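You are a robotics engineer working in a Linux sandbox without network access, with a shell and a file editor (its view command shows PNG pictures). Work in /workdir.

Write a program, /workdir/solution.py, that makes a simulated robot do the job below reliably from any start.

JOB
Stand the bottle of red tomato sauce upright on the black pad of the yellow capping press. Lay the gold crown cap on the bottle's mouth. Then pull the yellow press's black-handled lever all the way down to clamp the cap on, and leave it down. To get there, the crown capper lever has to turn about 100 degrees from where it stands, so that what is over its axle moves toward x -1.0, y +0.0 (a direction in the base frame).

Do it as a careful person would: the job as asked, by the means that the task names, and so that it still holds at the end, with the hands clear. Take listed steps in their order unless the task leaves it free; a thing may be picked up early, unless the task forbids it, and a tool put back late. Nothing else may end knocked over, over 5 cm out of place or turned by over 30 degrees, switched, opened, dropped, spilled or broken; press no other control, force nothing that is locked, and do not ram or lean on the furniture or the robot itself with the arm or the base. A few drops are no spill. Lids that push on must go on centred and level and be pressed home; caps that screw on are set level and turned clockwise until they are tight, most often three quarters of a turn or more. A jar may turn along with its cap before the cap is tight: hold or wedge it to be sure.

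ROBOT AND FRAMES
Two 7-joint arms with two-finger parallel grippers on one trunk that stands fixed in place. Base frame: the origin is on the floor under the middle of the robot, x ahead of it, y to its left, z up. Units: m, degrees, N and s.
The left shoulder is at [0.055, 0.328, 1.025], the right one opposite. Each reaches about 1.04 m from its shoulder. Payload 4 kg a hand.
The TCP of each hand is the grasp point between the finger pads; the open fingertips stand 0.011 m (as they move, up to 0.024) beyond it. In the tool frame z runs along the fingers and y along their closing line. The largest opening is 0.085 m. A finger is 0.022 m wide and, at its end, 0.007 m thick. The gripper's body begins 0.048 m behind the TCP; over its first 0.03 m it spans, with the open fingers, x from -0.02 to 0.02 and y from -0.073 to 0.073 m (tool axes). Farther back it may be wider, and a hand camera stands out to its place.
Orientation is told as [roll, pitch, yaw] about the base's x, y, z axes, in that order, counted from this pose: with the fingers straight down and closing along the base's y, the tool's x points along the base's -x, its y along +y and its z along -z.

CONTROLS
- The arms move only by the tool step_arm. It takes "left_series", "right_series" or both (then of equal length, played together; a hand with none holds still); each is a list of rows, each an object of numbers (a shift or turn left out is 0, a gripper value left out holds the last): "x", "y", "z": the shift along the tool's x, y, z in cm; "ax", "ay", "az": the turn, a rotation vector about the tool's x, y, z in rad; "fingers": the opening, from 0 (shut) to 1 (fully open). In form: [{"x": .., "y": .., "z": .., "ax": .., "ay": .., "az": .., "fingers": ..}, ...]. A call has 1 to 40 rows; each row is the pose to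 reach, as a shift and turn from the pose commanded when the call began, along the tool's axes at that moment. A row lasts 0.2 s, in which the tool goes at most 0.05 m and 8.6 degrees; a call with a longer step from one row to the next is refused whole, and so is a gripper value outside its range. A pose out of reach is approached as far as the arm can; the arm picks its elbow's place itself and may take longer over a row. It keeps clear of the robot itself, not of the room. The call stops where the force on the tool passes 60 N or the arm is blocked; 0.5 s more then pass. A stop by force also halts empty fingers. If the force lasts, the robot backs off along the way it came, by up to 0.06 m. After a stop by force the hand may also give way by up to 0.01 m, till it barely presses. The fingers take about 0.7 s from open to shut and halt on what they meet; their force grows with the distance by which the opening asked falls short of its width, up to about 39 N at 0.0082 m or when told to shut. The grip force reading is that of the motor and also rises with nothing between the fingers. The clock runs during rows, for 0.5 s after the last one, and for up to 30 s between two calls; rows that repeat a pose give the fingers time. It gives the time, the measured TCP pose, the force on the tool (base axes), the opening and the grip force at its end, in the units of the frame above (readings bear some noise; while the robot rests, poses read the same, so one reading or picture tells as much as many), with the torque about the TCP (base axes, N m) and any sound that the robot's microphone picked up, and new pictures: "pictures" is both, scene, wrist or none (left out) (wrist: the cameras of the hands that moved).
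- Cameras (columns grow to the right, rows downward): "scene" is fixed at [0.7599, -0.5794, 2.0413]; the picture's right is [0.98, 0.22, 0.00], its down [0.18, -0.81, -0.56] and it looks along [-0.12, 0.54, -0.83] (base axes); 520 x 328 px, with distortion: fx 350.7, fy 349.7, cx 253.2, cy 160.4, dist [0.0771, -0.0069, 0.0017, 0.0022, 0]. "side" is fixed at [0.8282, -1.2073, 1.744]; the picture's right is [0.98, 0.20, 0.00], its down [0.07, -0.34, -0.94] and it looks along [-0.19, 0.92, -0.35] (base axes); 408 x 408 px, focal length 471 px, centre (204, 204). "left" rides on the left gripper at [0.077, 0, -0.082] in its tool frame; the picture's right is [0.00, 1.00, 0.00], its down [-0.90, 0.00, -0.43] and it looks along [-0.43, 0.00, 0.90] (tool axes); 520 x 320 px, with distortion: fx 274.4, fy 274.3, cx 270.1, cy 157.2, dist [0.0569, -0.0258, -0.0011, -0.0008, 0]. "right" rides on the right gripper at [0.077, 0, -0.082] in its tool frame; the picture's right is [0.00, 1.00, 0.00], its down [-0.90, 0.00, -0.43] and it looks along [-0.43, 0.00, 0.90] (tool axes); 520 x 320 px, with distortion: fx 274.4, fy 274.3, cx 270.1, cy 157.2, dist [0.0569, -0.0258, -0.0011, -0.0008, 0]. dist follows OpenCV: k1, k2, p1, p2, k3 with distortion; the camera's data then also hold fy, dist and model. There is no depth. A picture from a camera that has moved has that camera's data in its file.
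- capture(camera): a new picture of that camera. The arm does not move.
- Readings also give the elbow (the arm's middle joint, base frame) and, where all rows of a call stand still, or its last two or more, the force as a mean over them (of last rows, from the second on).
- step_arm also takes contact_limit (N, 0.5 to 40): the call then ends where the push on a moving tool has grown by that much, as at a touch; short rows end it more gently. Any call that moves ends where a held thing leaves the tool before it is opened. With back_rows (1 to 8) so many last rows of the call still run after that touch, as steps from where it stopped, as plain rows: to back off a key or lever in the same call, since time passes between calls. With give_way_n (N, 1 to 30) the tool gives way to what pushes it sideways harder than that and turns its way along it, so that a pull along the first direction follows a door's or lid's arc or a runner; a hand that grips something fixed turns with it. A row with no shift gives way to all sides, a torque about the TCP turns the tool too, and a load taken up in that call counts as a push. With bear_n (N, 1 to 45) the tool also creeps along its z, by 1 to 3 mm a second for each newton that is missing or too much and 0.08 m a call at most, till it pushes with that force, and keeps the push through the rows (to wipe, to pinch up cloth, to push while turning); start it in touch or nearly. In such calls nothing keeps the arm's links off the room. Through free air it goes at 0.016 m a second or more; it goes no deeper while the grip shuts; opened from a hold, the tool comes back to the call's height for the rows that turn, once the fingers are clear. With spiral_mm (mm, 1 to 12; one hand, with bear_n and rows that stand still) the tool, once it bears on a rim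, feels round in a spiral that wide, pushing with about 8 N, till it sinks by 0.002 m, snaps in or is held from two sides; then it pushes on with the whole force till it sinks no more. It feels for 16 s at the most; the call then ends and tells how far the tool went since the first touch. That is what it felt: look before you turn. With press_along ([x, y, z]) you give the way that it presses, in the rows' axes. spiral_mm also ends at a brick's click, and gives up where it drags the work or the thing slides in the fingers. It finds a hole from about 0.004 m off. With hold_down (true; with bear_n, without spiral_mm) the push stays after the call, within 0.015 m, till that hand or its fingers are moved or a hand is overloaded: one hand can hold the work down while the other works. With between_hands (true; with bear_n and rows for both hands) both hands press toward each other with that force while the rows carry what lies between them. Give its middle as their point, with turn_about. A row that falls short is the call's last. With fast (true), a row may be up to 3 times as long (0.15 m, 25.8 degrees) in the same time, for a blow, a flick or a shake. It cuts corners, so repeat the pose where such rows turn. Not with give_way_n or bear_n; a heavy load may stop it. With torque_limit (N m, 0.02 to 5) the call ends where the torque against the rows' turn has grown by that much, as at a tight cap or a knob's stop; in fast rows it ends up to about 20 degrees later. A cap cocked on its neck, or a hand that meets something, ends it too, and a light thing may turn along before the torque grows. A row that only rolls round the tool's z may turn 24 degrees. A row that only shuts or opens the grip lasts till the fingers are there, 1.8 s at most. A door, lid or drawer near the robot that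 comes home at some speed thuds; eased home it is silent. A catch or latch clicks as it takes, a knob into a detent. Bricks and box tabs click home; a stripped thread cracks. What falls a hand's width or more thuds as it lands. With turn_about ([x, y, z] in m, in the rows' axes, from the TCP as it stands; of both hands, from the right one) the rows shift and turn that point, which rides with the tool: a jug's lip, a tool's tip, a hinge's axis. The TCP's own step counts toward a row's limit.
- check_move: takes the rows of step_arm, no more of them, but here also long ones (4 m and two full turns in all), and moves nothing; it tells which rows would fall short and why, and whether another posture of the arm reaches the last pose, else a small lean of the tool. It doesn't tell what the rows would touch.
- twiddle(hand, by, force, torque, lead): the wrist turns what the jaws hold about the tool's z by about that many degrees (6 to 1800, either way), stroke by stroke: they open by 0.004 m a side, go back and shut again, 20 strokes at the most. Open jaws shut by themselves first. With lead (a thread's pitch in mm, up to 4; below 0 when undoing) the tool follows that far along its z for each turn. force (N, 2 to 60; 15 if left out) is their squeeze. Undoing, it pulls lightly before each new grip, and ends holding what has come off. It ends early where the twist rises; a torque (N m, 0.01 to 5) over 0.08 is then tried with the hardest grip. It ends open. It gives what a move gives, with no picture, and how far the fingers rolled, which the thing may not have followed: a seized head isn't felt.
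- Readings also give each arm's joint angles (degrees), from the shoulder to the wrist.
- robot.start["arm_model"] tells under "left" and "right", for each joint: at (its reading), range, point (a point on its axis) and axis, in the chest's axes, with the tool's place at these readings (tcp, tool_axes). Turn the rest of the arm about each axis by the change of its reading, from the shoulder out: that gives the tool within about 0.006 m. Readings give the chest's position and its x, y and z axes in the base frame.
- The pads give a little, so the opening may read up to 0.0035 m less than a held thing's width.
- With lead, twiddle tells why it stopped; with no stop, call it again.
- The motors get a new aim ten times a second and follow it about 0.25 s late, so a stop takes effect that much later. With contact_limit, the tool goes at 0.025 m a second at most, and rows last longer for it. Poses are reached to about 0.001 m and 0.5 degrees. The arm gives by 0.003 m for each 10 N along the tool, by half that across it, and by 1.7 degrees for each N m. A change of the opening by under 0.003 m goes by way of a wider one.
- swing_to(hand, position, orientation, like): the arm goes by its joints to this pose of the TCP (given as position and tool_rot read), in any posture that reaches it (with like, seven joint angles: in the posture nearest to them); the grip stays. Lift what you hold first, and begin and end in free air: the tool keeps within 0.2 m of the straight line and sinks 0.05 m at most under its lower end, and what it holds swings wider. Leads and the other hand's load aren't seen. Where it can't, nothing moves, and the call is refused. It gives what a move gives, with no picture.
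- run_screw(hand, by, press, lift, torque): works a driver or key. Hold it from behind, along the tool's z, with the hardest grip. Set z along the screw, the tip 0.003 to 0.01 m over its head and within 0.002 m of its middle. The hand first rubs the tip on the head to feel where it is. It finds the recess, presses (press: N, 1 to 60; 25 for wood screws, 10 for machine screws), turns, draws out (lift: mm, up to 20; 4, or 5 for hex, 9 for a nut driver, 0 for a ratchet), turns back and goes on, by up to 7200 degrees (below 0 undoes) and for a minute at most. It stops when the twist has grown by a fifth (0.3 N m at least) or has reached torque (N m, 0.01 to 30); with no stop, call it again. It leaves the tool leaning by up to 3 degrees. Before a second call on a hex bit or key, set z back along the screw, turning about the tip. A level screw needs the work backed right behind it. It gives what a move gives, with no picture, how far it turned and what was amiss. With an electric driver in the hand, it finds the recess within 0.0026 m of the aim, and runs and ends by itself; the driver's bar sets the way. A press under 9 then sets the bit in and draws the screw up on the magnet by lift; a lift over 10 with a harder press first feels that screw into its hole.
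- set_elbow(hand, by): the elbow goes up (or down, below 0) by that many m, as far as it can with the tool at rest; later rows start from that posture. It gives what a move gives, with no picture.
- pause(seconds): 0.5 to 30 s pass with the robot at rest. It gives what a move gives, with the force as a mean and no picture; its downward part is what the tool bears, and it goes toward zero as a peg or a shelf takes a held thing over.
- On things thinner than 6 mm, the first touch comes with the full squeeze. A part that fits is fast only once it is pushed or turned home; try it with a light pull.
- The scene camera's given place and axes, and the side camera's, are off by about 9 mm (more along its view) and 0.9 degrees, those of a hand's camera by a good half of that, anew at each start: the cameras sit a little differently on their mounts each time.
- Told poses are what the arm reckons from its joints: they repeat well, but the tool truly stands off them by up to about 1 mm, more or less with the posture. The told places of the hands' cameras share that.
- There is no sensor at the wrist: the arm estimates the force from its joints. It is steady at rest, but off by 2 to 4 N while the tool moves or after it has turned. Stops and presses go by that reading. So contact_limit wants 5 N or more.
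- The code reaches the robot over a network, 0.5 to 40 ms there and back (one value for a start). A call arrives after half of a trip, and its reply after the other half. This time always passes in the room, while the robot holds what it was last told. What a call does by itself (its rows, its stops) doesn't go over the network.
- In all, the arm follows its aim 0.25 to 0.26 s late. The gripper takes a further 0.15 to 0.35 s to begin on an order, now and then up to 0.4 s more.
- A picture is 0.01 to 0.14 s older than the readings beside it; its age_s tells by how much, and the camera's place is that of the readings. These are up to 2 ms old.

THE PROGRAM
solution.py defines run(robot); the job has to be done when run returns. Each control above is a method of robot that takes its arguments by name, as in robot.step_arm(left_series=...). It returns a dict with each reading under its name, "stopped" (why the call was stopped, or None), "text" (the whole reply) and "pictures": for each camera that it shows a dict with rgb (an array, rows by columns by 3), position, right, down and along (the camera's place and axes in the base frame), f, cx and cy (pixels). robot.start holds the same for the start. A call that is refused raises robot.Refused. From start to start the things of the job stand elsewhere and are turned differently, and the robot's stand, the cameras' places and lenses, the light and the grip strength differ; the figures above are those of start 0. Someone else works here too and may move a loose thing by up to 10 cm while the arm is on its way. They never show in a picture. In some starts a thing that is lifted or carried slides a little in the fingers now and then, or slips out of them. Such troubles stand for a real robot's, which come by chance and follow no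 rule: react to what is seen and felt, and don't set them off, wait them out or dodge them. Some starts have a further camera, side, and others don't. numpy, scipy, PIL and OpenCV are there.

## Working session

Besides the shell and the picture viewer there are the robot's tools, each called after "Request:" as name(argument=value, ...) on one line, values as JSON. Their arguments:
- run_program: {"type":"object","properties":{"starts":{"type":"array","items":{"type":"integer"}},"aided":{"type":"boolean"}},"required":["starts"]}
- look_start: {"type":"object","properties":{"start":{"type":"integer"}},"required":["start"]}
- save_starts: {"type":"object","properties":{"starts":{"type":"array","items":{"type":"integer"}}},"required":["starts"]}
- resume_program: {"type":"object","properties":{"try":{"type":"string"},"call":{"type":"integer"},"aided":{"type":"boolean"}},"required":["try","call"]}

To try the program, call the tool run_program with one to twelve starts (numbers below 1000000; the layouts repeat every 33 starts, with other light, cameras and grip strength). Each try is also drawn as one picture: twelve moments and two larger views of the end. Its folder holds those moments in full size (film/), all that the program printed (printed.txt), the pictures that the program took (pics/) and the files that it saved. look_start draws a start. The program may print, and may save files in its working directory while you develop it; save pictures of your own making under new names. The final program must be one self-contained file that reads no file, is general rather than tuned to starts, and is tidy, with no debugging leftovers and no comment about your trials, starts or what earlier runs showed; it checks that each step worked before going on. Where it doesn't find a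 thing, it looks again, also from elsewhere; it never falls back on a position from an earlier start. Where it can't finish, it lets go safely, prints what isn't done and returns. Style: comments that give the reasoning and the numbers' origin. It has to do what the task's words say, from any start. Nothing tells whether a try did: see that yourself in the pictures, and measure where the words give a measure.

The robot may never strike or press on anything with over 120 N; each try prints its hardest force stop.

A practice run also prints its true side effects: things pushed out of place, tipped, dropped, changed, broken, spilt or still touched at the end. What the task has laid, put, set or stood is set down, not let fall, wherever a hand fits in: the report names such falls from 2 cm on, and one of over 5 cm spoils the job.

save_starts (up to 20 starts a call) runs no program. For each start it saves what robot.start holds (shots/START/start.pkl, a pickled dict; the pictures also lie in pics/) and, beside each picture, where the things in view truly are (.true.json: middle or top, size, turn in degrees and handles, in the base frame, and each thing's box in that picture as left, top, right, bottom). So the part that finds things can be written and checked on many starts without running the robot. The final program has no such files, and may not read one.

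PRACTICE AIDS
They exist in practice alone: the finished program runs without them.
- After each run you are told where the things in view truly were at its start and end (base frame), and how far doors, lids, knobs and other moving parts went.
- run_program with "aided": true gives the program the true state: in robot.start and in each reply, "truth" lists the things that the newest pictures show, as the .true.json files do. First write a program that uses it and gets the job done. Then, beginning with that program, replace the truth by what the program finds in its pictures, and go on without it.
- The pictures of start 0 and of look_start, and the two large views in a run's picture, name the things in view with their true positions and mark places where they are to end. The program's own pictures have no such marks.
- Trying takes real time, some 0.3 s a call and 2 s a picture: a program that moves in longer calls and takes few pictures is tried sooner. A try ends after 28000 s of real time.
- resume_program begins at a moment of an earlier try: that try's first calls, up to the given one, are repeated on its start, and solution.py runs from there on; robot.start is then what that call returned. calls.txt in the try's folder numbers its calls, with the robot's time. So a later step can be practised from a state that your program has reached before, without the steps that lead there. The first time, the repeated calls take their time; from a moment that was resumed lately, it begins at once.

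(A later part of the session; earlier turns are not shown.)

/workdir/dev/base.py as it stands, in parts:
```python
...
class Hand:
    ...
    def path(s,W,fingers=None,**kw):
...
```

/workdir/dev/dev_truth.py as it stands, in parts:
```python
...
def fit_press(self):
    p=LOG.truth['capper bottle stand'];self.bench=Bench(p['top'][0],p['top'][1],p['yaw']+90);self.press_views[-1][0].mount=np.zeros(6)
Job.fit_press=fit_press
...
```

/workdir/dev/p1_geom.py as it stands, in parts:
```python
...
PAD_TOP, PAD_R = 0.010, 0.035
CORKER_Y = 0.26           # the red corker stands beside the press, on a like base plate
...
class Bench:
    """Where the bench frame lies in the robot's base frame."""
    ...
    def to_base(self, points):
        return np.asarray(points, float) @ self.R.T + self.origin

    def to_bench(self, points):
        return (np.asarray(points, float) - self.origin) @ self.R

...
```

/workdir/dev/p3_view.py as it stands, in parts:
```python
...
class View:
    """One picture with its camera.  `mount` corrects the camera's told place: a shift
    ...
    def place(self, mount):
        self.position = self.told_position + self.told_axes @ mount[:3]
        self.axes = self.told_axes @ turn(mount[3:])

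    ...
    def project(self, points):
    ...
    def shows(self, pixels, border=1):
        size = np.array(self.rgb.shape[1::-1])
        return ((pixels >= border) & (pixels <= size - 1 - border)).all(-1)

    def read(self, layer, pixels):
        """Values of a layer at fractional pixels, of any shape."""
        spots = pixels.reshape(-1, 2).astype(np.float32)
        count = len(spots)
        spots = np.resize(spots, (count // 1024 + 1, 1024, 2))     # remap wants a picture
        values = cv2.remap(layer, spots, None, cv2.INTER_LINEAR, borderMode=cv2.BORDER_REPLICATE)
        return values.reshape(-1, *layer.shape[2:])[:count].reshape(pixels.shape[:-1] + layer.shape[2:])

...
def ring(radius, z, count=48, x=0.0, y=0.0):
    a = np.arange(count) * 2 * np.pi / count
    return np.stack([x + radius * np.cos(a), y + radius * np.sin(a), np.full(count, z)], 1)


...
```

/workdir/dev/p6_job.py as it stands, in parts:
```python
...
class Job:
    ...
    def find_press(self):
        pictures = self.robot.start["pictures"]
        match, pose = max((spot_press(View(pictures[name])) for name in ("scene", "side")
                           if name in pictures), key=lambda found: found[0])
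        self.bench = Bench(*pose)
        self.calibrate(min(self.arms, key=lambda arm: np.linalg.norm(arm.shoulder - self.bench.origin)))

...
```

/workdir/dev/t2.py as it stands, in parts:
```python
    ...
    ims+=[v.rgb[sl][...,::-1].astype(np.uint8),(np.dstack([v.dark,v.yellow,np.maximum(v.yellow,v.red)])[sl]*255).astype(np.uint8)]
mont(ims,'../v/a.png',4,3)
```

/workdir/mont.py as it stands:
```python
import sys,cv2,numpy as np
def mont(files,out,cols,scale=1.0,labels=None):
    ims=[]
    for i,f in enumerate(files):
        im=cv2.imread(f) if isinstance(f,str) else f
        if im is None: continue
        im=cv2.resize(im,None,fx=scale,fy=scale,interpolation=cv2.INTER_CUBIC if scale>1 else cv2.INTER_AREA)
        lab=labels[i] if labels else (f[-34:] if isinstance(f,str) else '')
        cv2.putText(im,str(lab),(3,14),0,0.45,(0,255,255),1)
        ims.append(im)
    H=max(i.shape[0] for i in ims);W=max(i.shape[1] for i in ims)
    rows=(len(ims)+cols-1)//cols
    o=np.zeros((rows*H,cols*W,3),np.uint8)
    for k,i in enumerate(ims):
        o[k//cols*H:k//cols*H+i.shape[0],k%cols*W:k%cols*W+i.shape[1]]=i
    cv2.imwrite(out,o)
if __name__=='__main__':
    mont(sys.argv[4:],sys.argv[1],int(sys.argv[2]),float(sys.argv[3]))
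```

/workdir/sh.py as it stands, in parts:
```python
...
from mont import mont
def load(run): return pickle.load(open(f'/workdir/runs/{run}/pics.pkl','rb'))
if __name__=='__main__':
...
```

View /workdir/v/b.png

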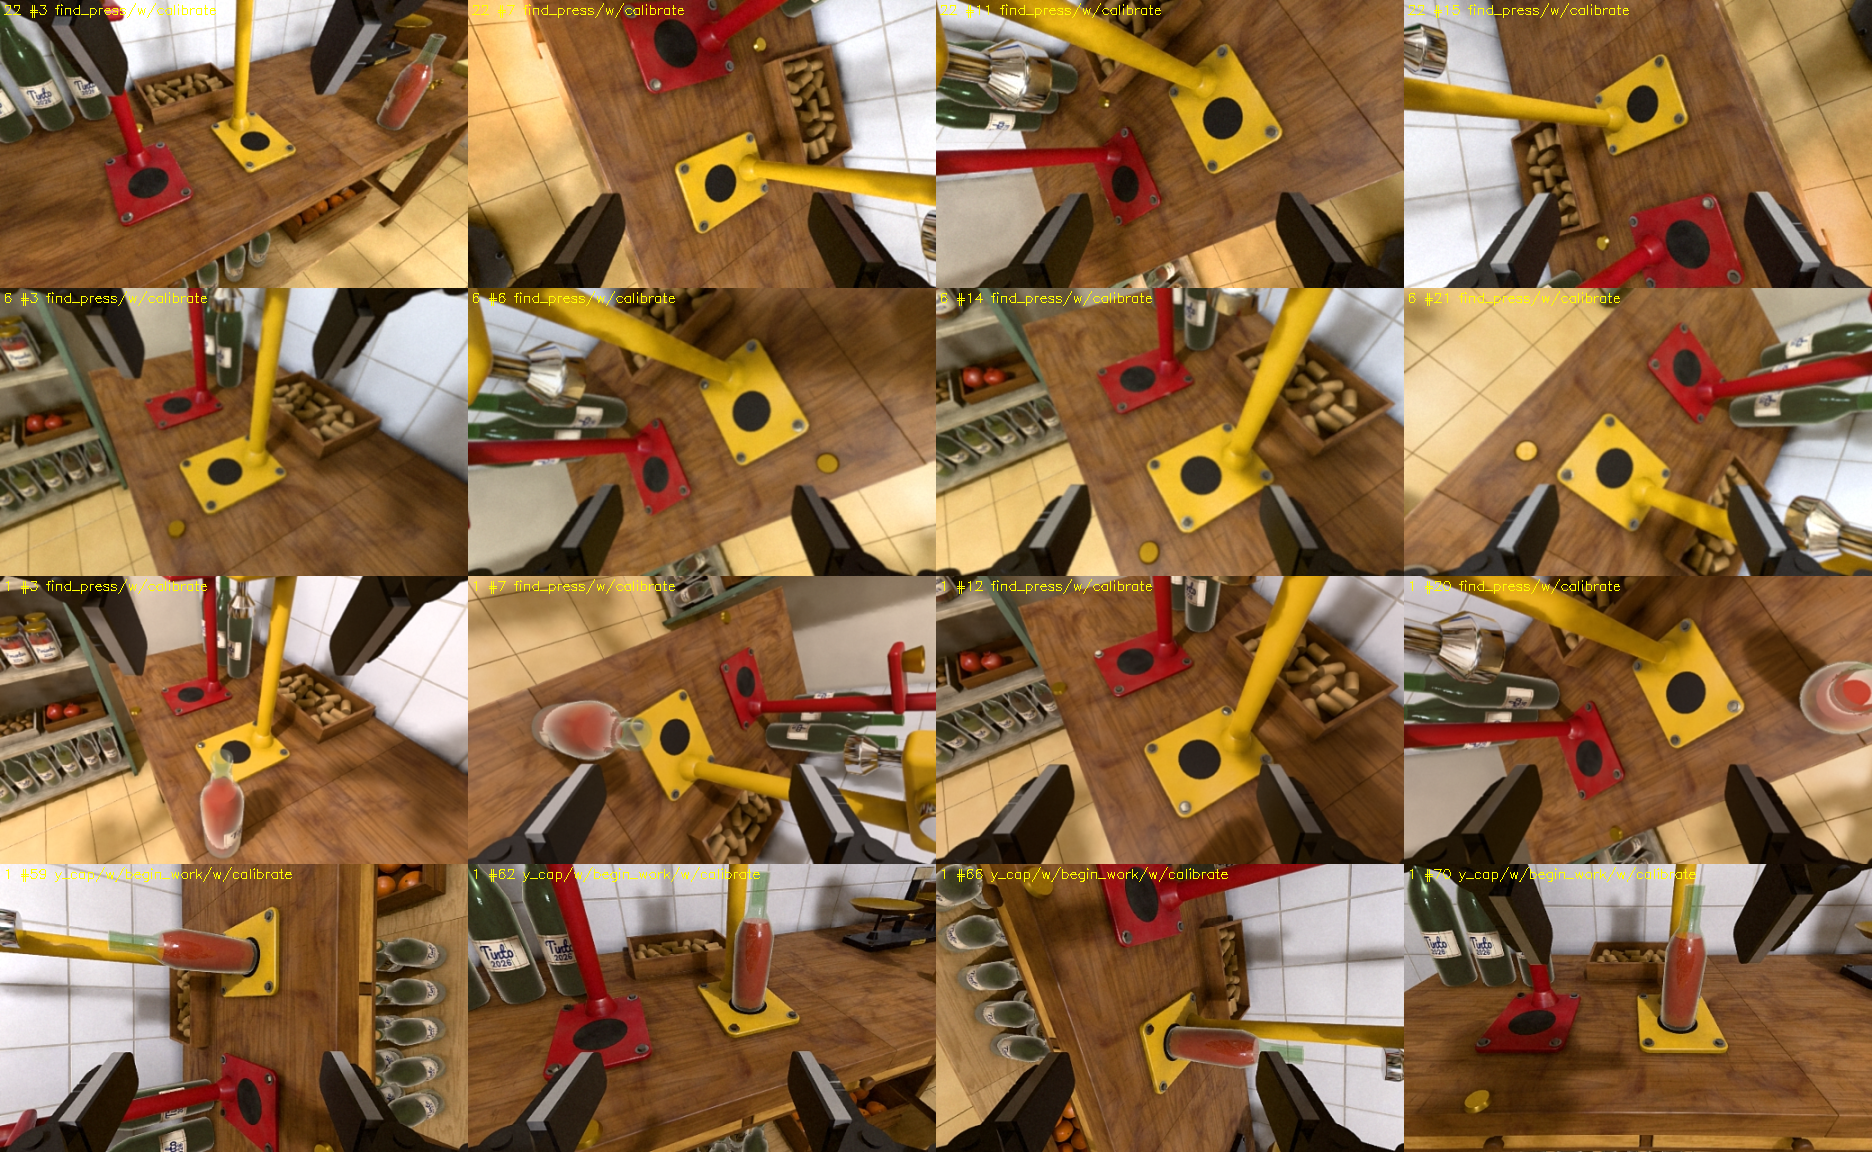

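View /workdir/v/a.png

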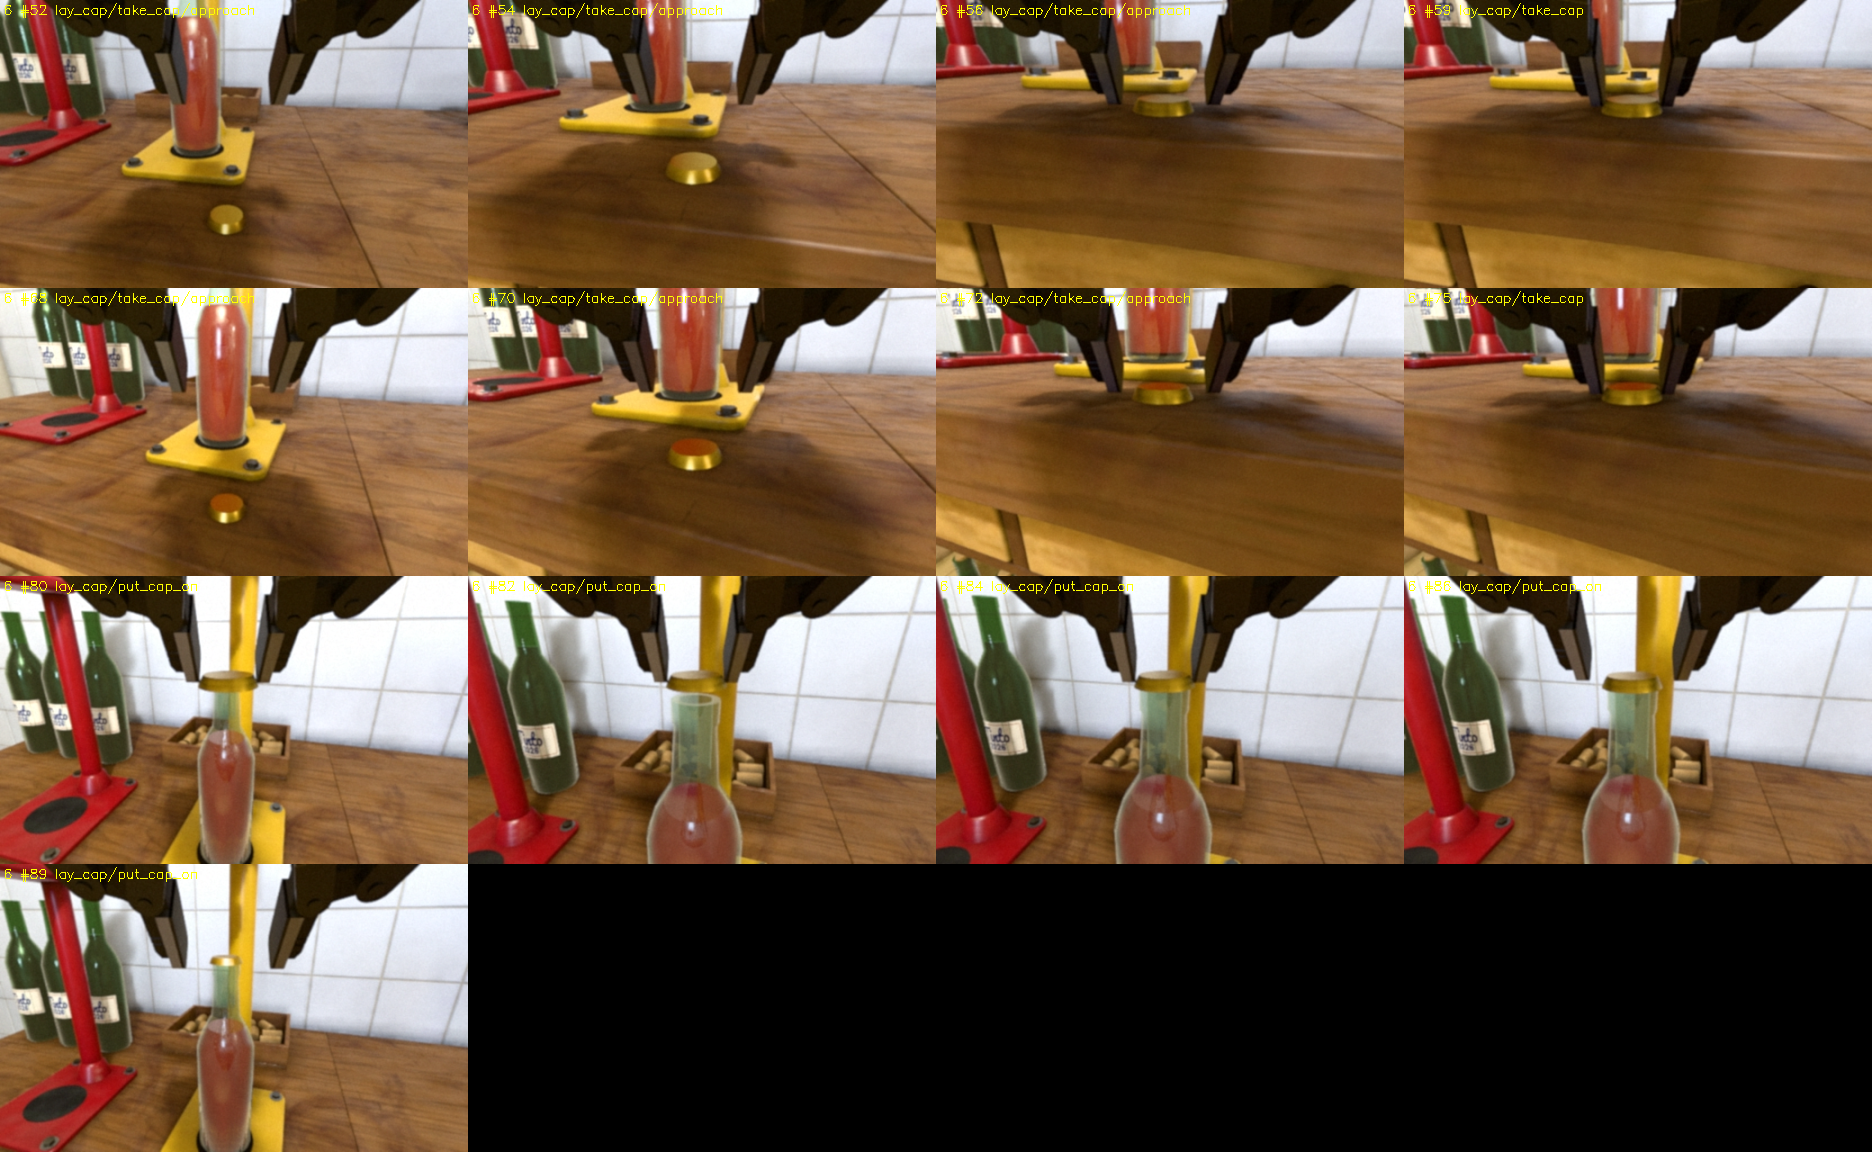

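```bash
cd /workdir/dev; cat > p4_fit.py <<'E'


def outline(view, cloud, spacing):
    """Points along the silhouette of a convex cloud, `spacing` pixels apart, and the
    outward direction of the silhouette in the picture at each."""
    flat = view.flat(cloud) * view.focal
    hull = cv2.convexHull(flat.astype(np.float32), returnPoints=False)[:, 0]
    hull = np.r_[hull, hull[0]]
    sides = np.diff(flat[hull], axis=0)
    lengths = np.linalg.norm(sides, axis=1) + 1e-9
    ends = np.r_[0.0, np.cumsum(lengths)]
    along = np.arange(0.0, ends[-1], spacing)
    side = np.searchsorted(ends, along, side="right") - 1
    share = ((along - ends[side]) / lengths[side])[:, None]
    points = cloud[hull[side]] * (1 - share) + cloud[hull[side + 1]] * share
    return points, sides[side][:, ::-1] * (1, -1) / lengths[side, None]


def edges_near(view, pixels, normals, inside, outside, reach):
    """Look along each normal for the edge that has the layer `inside` before it and
    `outside` behind it.  Gives its distance in pixels and whether it is a clear one."""
    steps = np.arange(-reach - 3, reach + 3.1, 0.5)
    line = pixels[:, None] + steps[:, None] * normals[:, None]
    colour = view.read(view.rgb, line)
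    slope = np.linalg.norm(colour[:, 2:] - colour[:, :-2], axis=2)
    gate = view.read(inside, line[:, :-12]) * view.read(outside, line[:, 12:])
    score = slope[:, 5:-5] * gate
    best, rows = score.argmax(1), np.arange(len(pixels))
    around = best[:, None] + 5 + np.arange(-4, 5)
    weight = slope[rows[:, None], around]
    weight = np.maximum(weight - 0.5 * weight.max(1, keepdims=True), 0) + 1e-6
    distance = (steps[1:-1][around] * weight).sum(1) / weight.sum(1)
    clear = (score[rows, best] > 7) & (gate[rows, best] > 0.5) & view.shows(line).all(1)
    return distance, clear


def plate_cloud(y, half=0.068, front=-0.075, back=0.105, corner=0.012, bevel=0.003):
    return np.vstack([ring(corner - inset, z, 24, x, y + side * (half - corner))
                      for x in (front + corner, back - corner) for side in (-1, 1)
                      for inset, z in ((bevel, 0.0), (0.0, bevel), (0.0, PAD_TOP - bevel),
                                       (0.3 * bevel, PAD_TOP - 0.3 * bevel), (bevel, PAD_TOP))])


def press_parts(view):
    """(convex cloud, layer inside, layer outside) for each part with a clear outline."""
    def column(y, top):
        return np.vstack([ring(0.016, z, 48, 0.068, y) for z in (0.045, top)])

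    return [(ring(PAD_R, PAD_TOP), view.dark, view.paint),
            (ring(PAD_R, PAD_TOP, y=CORKER_Y), view.dark, view.red),
            (column(0.0, 0.35), view.yellow, 1 - view.yellow),
            (column(CORKER_Y, 0.29), view.red, 1 - view.red),
            (plate_cloud(0.0), view.yellow, 1 - view.yellow),
            (plate_cloud(CORKER_Y), view.red, 1 - view.red)]
E
cat > c1.py <<'E'
import sys,pickle
for f in ('p0_head','p1_geom','p3_view','p4_fit'): exec(open(f+'.py').read())
sys.path.insert(0,'..')
from mont import mont
np.set_printoptions(precision=2,suppress=True,linewidth=170)
def load(run): return pickle.load(open(f'/workdir/runs/{run}/pics.pkl','rb'))
def tbench(D):
    p=[t for t in D['start']['truth'] if t['name']=='capper bottle stand'][0];return np.array([p['top'][0],p['top'][1],p['yaw']+90])
def fit(views,pose,W=(1,1,1,1,0.3,0.3),draw=False):
    x=np.r_[pose,np.zeros(6),np.zeros(6)]
    for reach in (10,5,3,2):
        B=Bench(*x[:3]);M=[]
        for v in views:
            v.place(x[3:9]);m=[]
            for k,(cloud,ins,outs) in enumerate(press_parts(v)):
                P,N=outline(v,B.to_base(cloud),3.0);px=v.project(P);d,ok=edges_near(v,px,N,ins,outs,reach)
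                m.append(np.c_[B.to_bench(P),N,(px*N).sum(1)+d,np.full(len(P),k),px+d[:,None]*N][ok])
            M.append(np.vstack(m))
        def res(x,raw=False):
            B=Bench(*x[:3]);o=[]
            for v,m in zip(views,M):
                v.place(x[3:9]);k=m[:,6].astype(int);r=(v.project(B.to_base(m[:,:3]))*m[:,3:5]).sum(1)-m[:,5]+x[9+k]
                o.append(r if raw else r*np.array(W)[k])
            return o if raw else np.r_[np.concatenate(o),0.3*x[3:6]/0.005,0.3*x[6:9]/0.008,x[9:]]
        x=least_squares(res,x,loss='soft_l1' if reach>3 else 'cauchy',f_scale=0.4,x_scale=np.r_[1e-3,1e-3,0.2,[1e-3]*3,[2e-3]*3,[0.3]*6]).x
    r=res(x,True);ims=[]
    if draw:
        for v,m,rr in zip(views,M,r):
            im=cv2.resize(v.rgb[...,::-1].astype(np.uint8),None,fx=3,fy=3,interpolation=cv2.INTER_CUBIC)
            for q,e in zip(m,rr):
                a=(q[7:9]+0.5)*3;b=a+q[3:5]*e*20;cv2.line(im,tuple(a.astype(int)),tuple(b.astype(int)),(255,255,0),1);cv2.circle(im,tuple(a.astype(int)),1,(255,0,255),-1)
            ims.append(im)
    k=np.concatenate([m[:,6] for m in M]);r=np.concatenate(r)
    return x,np.array([np.median(np.abs(r[k==i])) for i in range(6)]),ims
if __name__=='__main__':
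  for run in sys.argv[1:]:
    D=load(run);tb=tbench(D)
    for cam in ('left','right'):
        views=[View(p['pic']) for p in D['pics'] if 'calibrate' in p['tag'] and p['cam']==cam]
        if not views: continue
        for W in ((1,1,1,1,0.05,0.05),(1,1,1,1,1,1),(1,1,0.1,0.1,0.05,0.05)):
            x,med,ims=fit(views,tb,W,True)
            print(run,cam,'bench',(x[:3]-tb)*(1e3,1e3,1),'mount',x[3:6]*1e3,np.degrees(x[6:9]),'bias',x[9:],'med',med)
        x,med,ims=fit(views,tb,draw=True)
        mont(ims,'../v/a.png',2,0.6)
E
python3 c1.py 010_start1 010_start6 010_start30 010_start22
```

```text
010_start1 left bench [ 1.92 -2.09  0.62] mount [ 7.41  1.03 -4.99] [-0.73  0.15 -0.06] bias [ 1.29  2.25 -0.13 -0.35  0.82  0.15] med [0.47 0.68 0.13 0.18 1.03 1.59]
010_start1 left bench [ 2.25 -1.87  0.16] mount [ 7.39  2.   -3.35] [-0.57  0.13 -0.  ] bias [ 1.3   1.75 -0.14 -0.31  1.58  0.96] med [0.45 0.62 0.16 0.2  0.55 1.13]
010_start1 left bench [ 0.39 -0.38 -0.04] mount [8.31 0.24 0.79] [-0.7  -0.04  0.1 ] bias [ 0.56  2.29  0.   -0.23  0.19  0.17] med [0.1  0.3  1.15 1.19 0.63 1.07]
010_start1 right bench [ 0.75 -3.24 -0.37] mount [6.94 0.46 4.05] [-0.2  -0.03 -0.32] bias [-0.15  0.74 -0.34 -0.39  0.35 -0.01] med [1.1  0.88 0.2  0.3  1.23 1.1 ]
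010_start1 right bench [ 2.51 -2.45 -0.27] mount [6.59 0.5  6.98] [-0.21 -0.02 -0.48] bias [-0.08  0.22 -0.33 -0.38  0.97 -0.5 ] med [1.05 1.03 0.25 0.34 0.44 0.42]
010_start1 right bench [ 1.58 -2.53  1.51] mount [ 5.5   0.4  -1.51] [-0.2   0.1  -1.92] bias [ 0.56  1.61  0.08 -0.01  0.68  0.02] med [0.14 0.23 1.28 1.25 0.6  0.72]
010_start6 right bench [-0.55 -0.48 -0.49] mount [-1.31 -3.37 -6.87] [ 0.44  0.42 -0.86] bias [ 0.    0.32 -0.19 -0.61  0.51  0.04] med [0.4  1.05 0.35 0.38 0.76 0.78]
010_start6 right bench [-0.04 -2.67  0.05] mount [ 0.   -4.02 -7.12] [ 0.38  0.3  -1.02] bias [-0.29  0.2  -0.08 -0.55  1.16 -0.42] med [0.99 1.05 0.37 0.49 0.35 0.43]
010_start6 right bench [-0.99 -1.84  1.79] mount [ -0.33  -5.05 -13.22] [ 0.28  0.31 -2.32] bias [ 0.39  1.63  0.03 -0.1   1.07  0.03] med [0.14 0.22 1.01 1.75 0.5  0.68]
010_start30 right bench [ 0.72 -3.25 -0.57] mount [4.39 4.74 7.16] [ 0.05 -0.16 -0.37] bias [ 0.35  0.5  -0.25 -0.49  0.75  0.06] med [0.33 0.93 0.27 0.35 0.61 1.06]
010_start30 right bench [ 2.32 -3.37 -0.54] mount [ 3.77  3.47 10.26] [-0.1  -0.08 -0.24] bias [-0.03 -0.17 -0.23 -0.46  0.95 -0.41] med [0.67 0.91 0.27 0.37 0.47 0.38]
010_start30 right bench [ 1.35 -3.98  1.25] mount [3.71 0.5  3.35] [-0.42 -0.11 -1.36] bias [ 0.6   1.56 -0.1  -0.31  1.05  0.01] med [0.15 0.31 0.8  1.4  0.59 0.87]
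010_start22 left bench [ 7.91 -0.38  0.01] mount [-2.37 -0.34  2.2 ] [ 0.26 -0.16  0.39] bias [-1.47 -0.16 -0.07 -0.42  0.5   0.57] med [1.8  0.92 0.18 0.12 0.66 0.78]
010_start22 left bench [ 7.54 -0.83 -0.15] mount [-1.73 -0.15  2.85] [ 0.28 -0.23  0.61] bias [-1.59  0.06 -0.15 -0.43  0.51  0.83] med [1.99 0.89 0.2  0.19 0.38 0.55]
010_start22 left bench [ 0.64  0.18 -0.57] mount [-3.1   0.24  3.71] [ 0.33 -0.05  1.  ] bias [ 0.22  2.65 -0.11  0.97  0.2   0.08] med [0.1  0.35 1.73 1.76 0.61 1.3 ]
```

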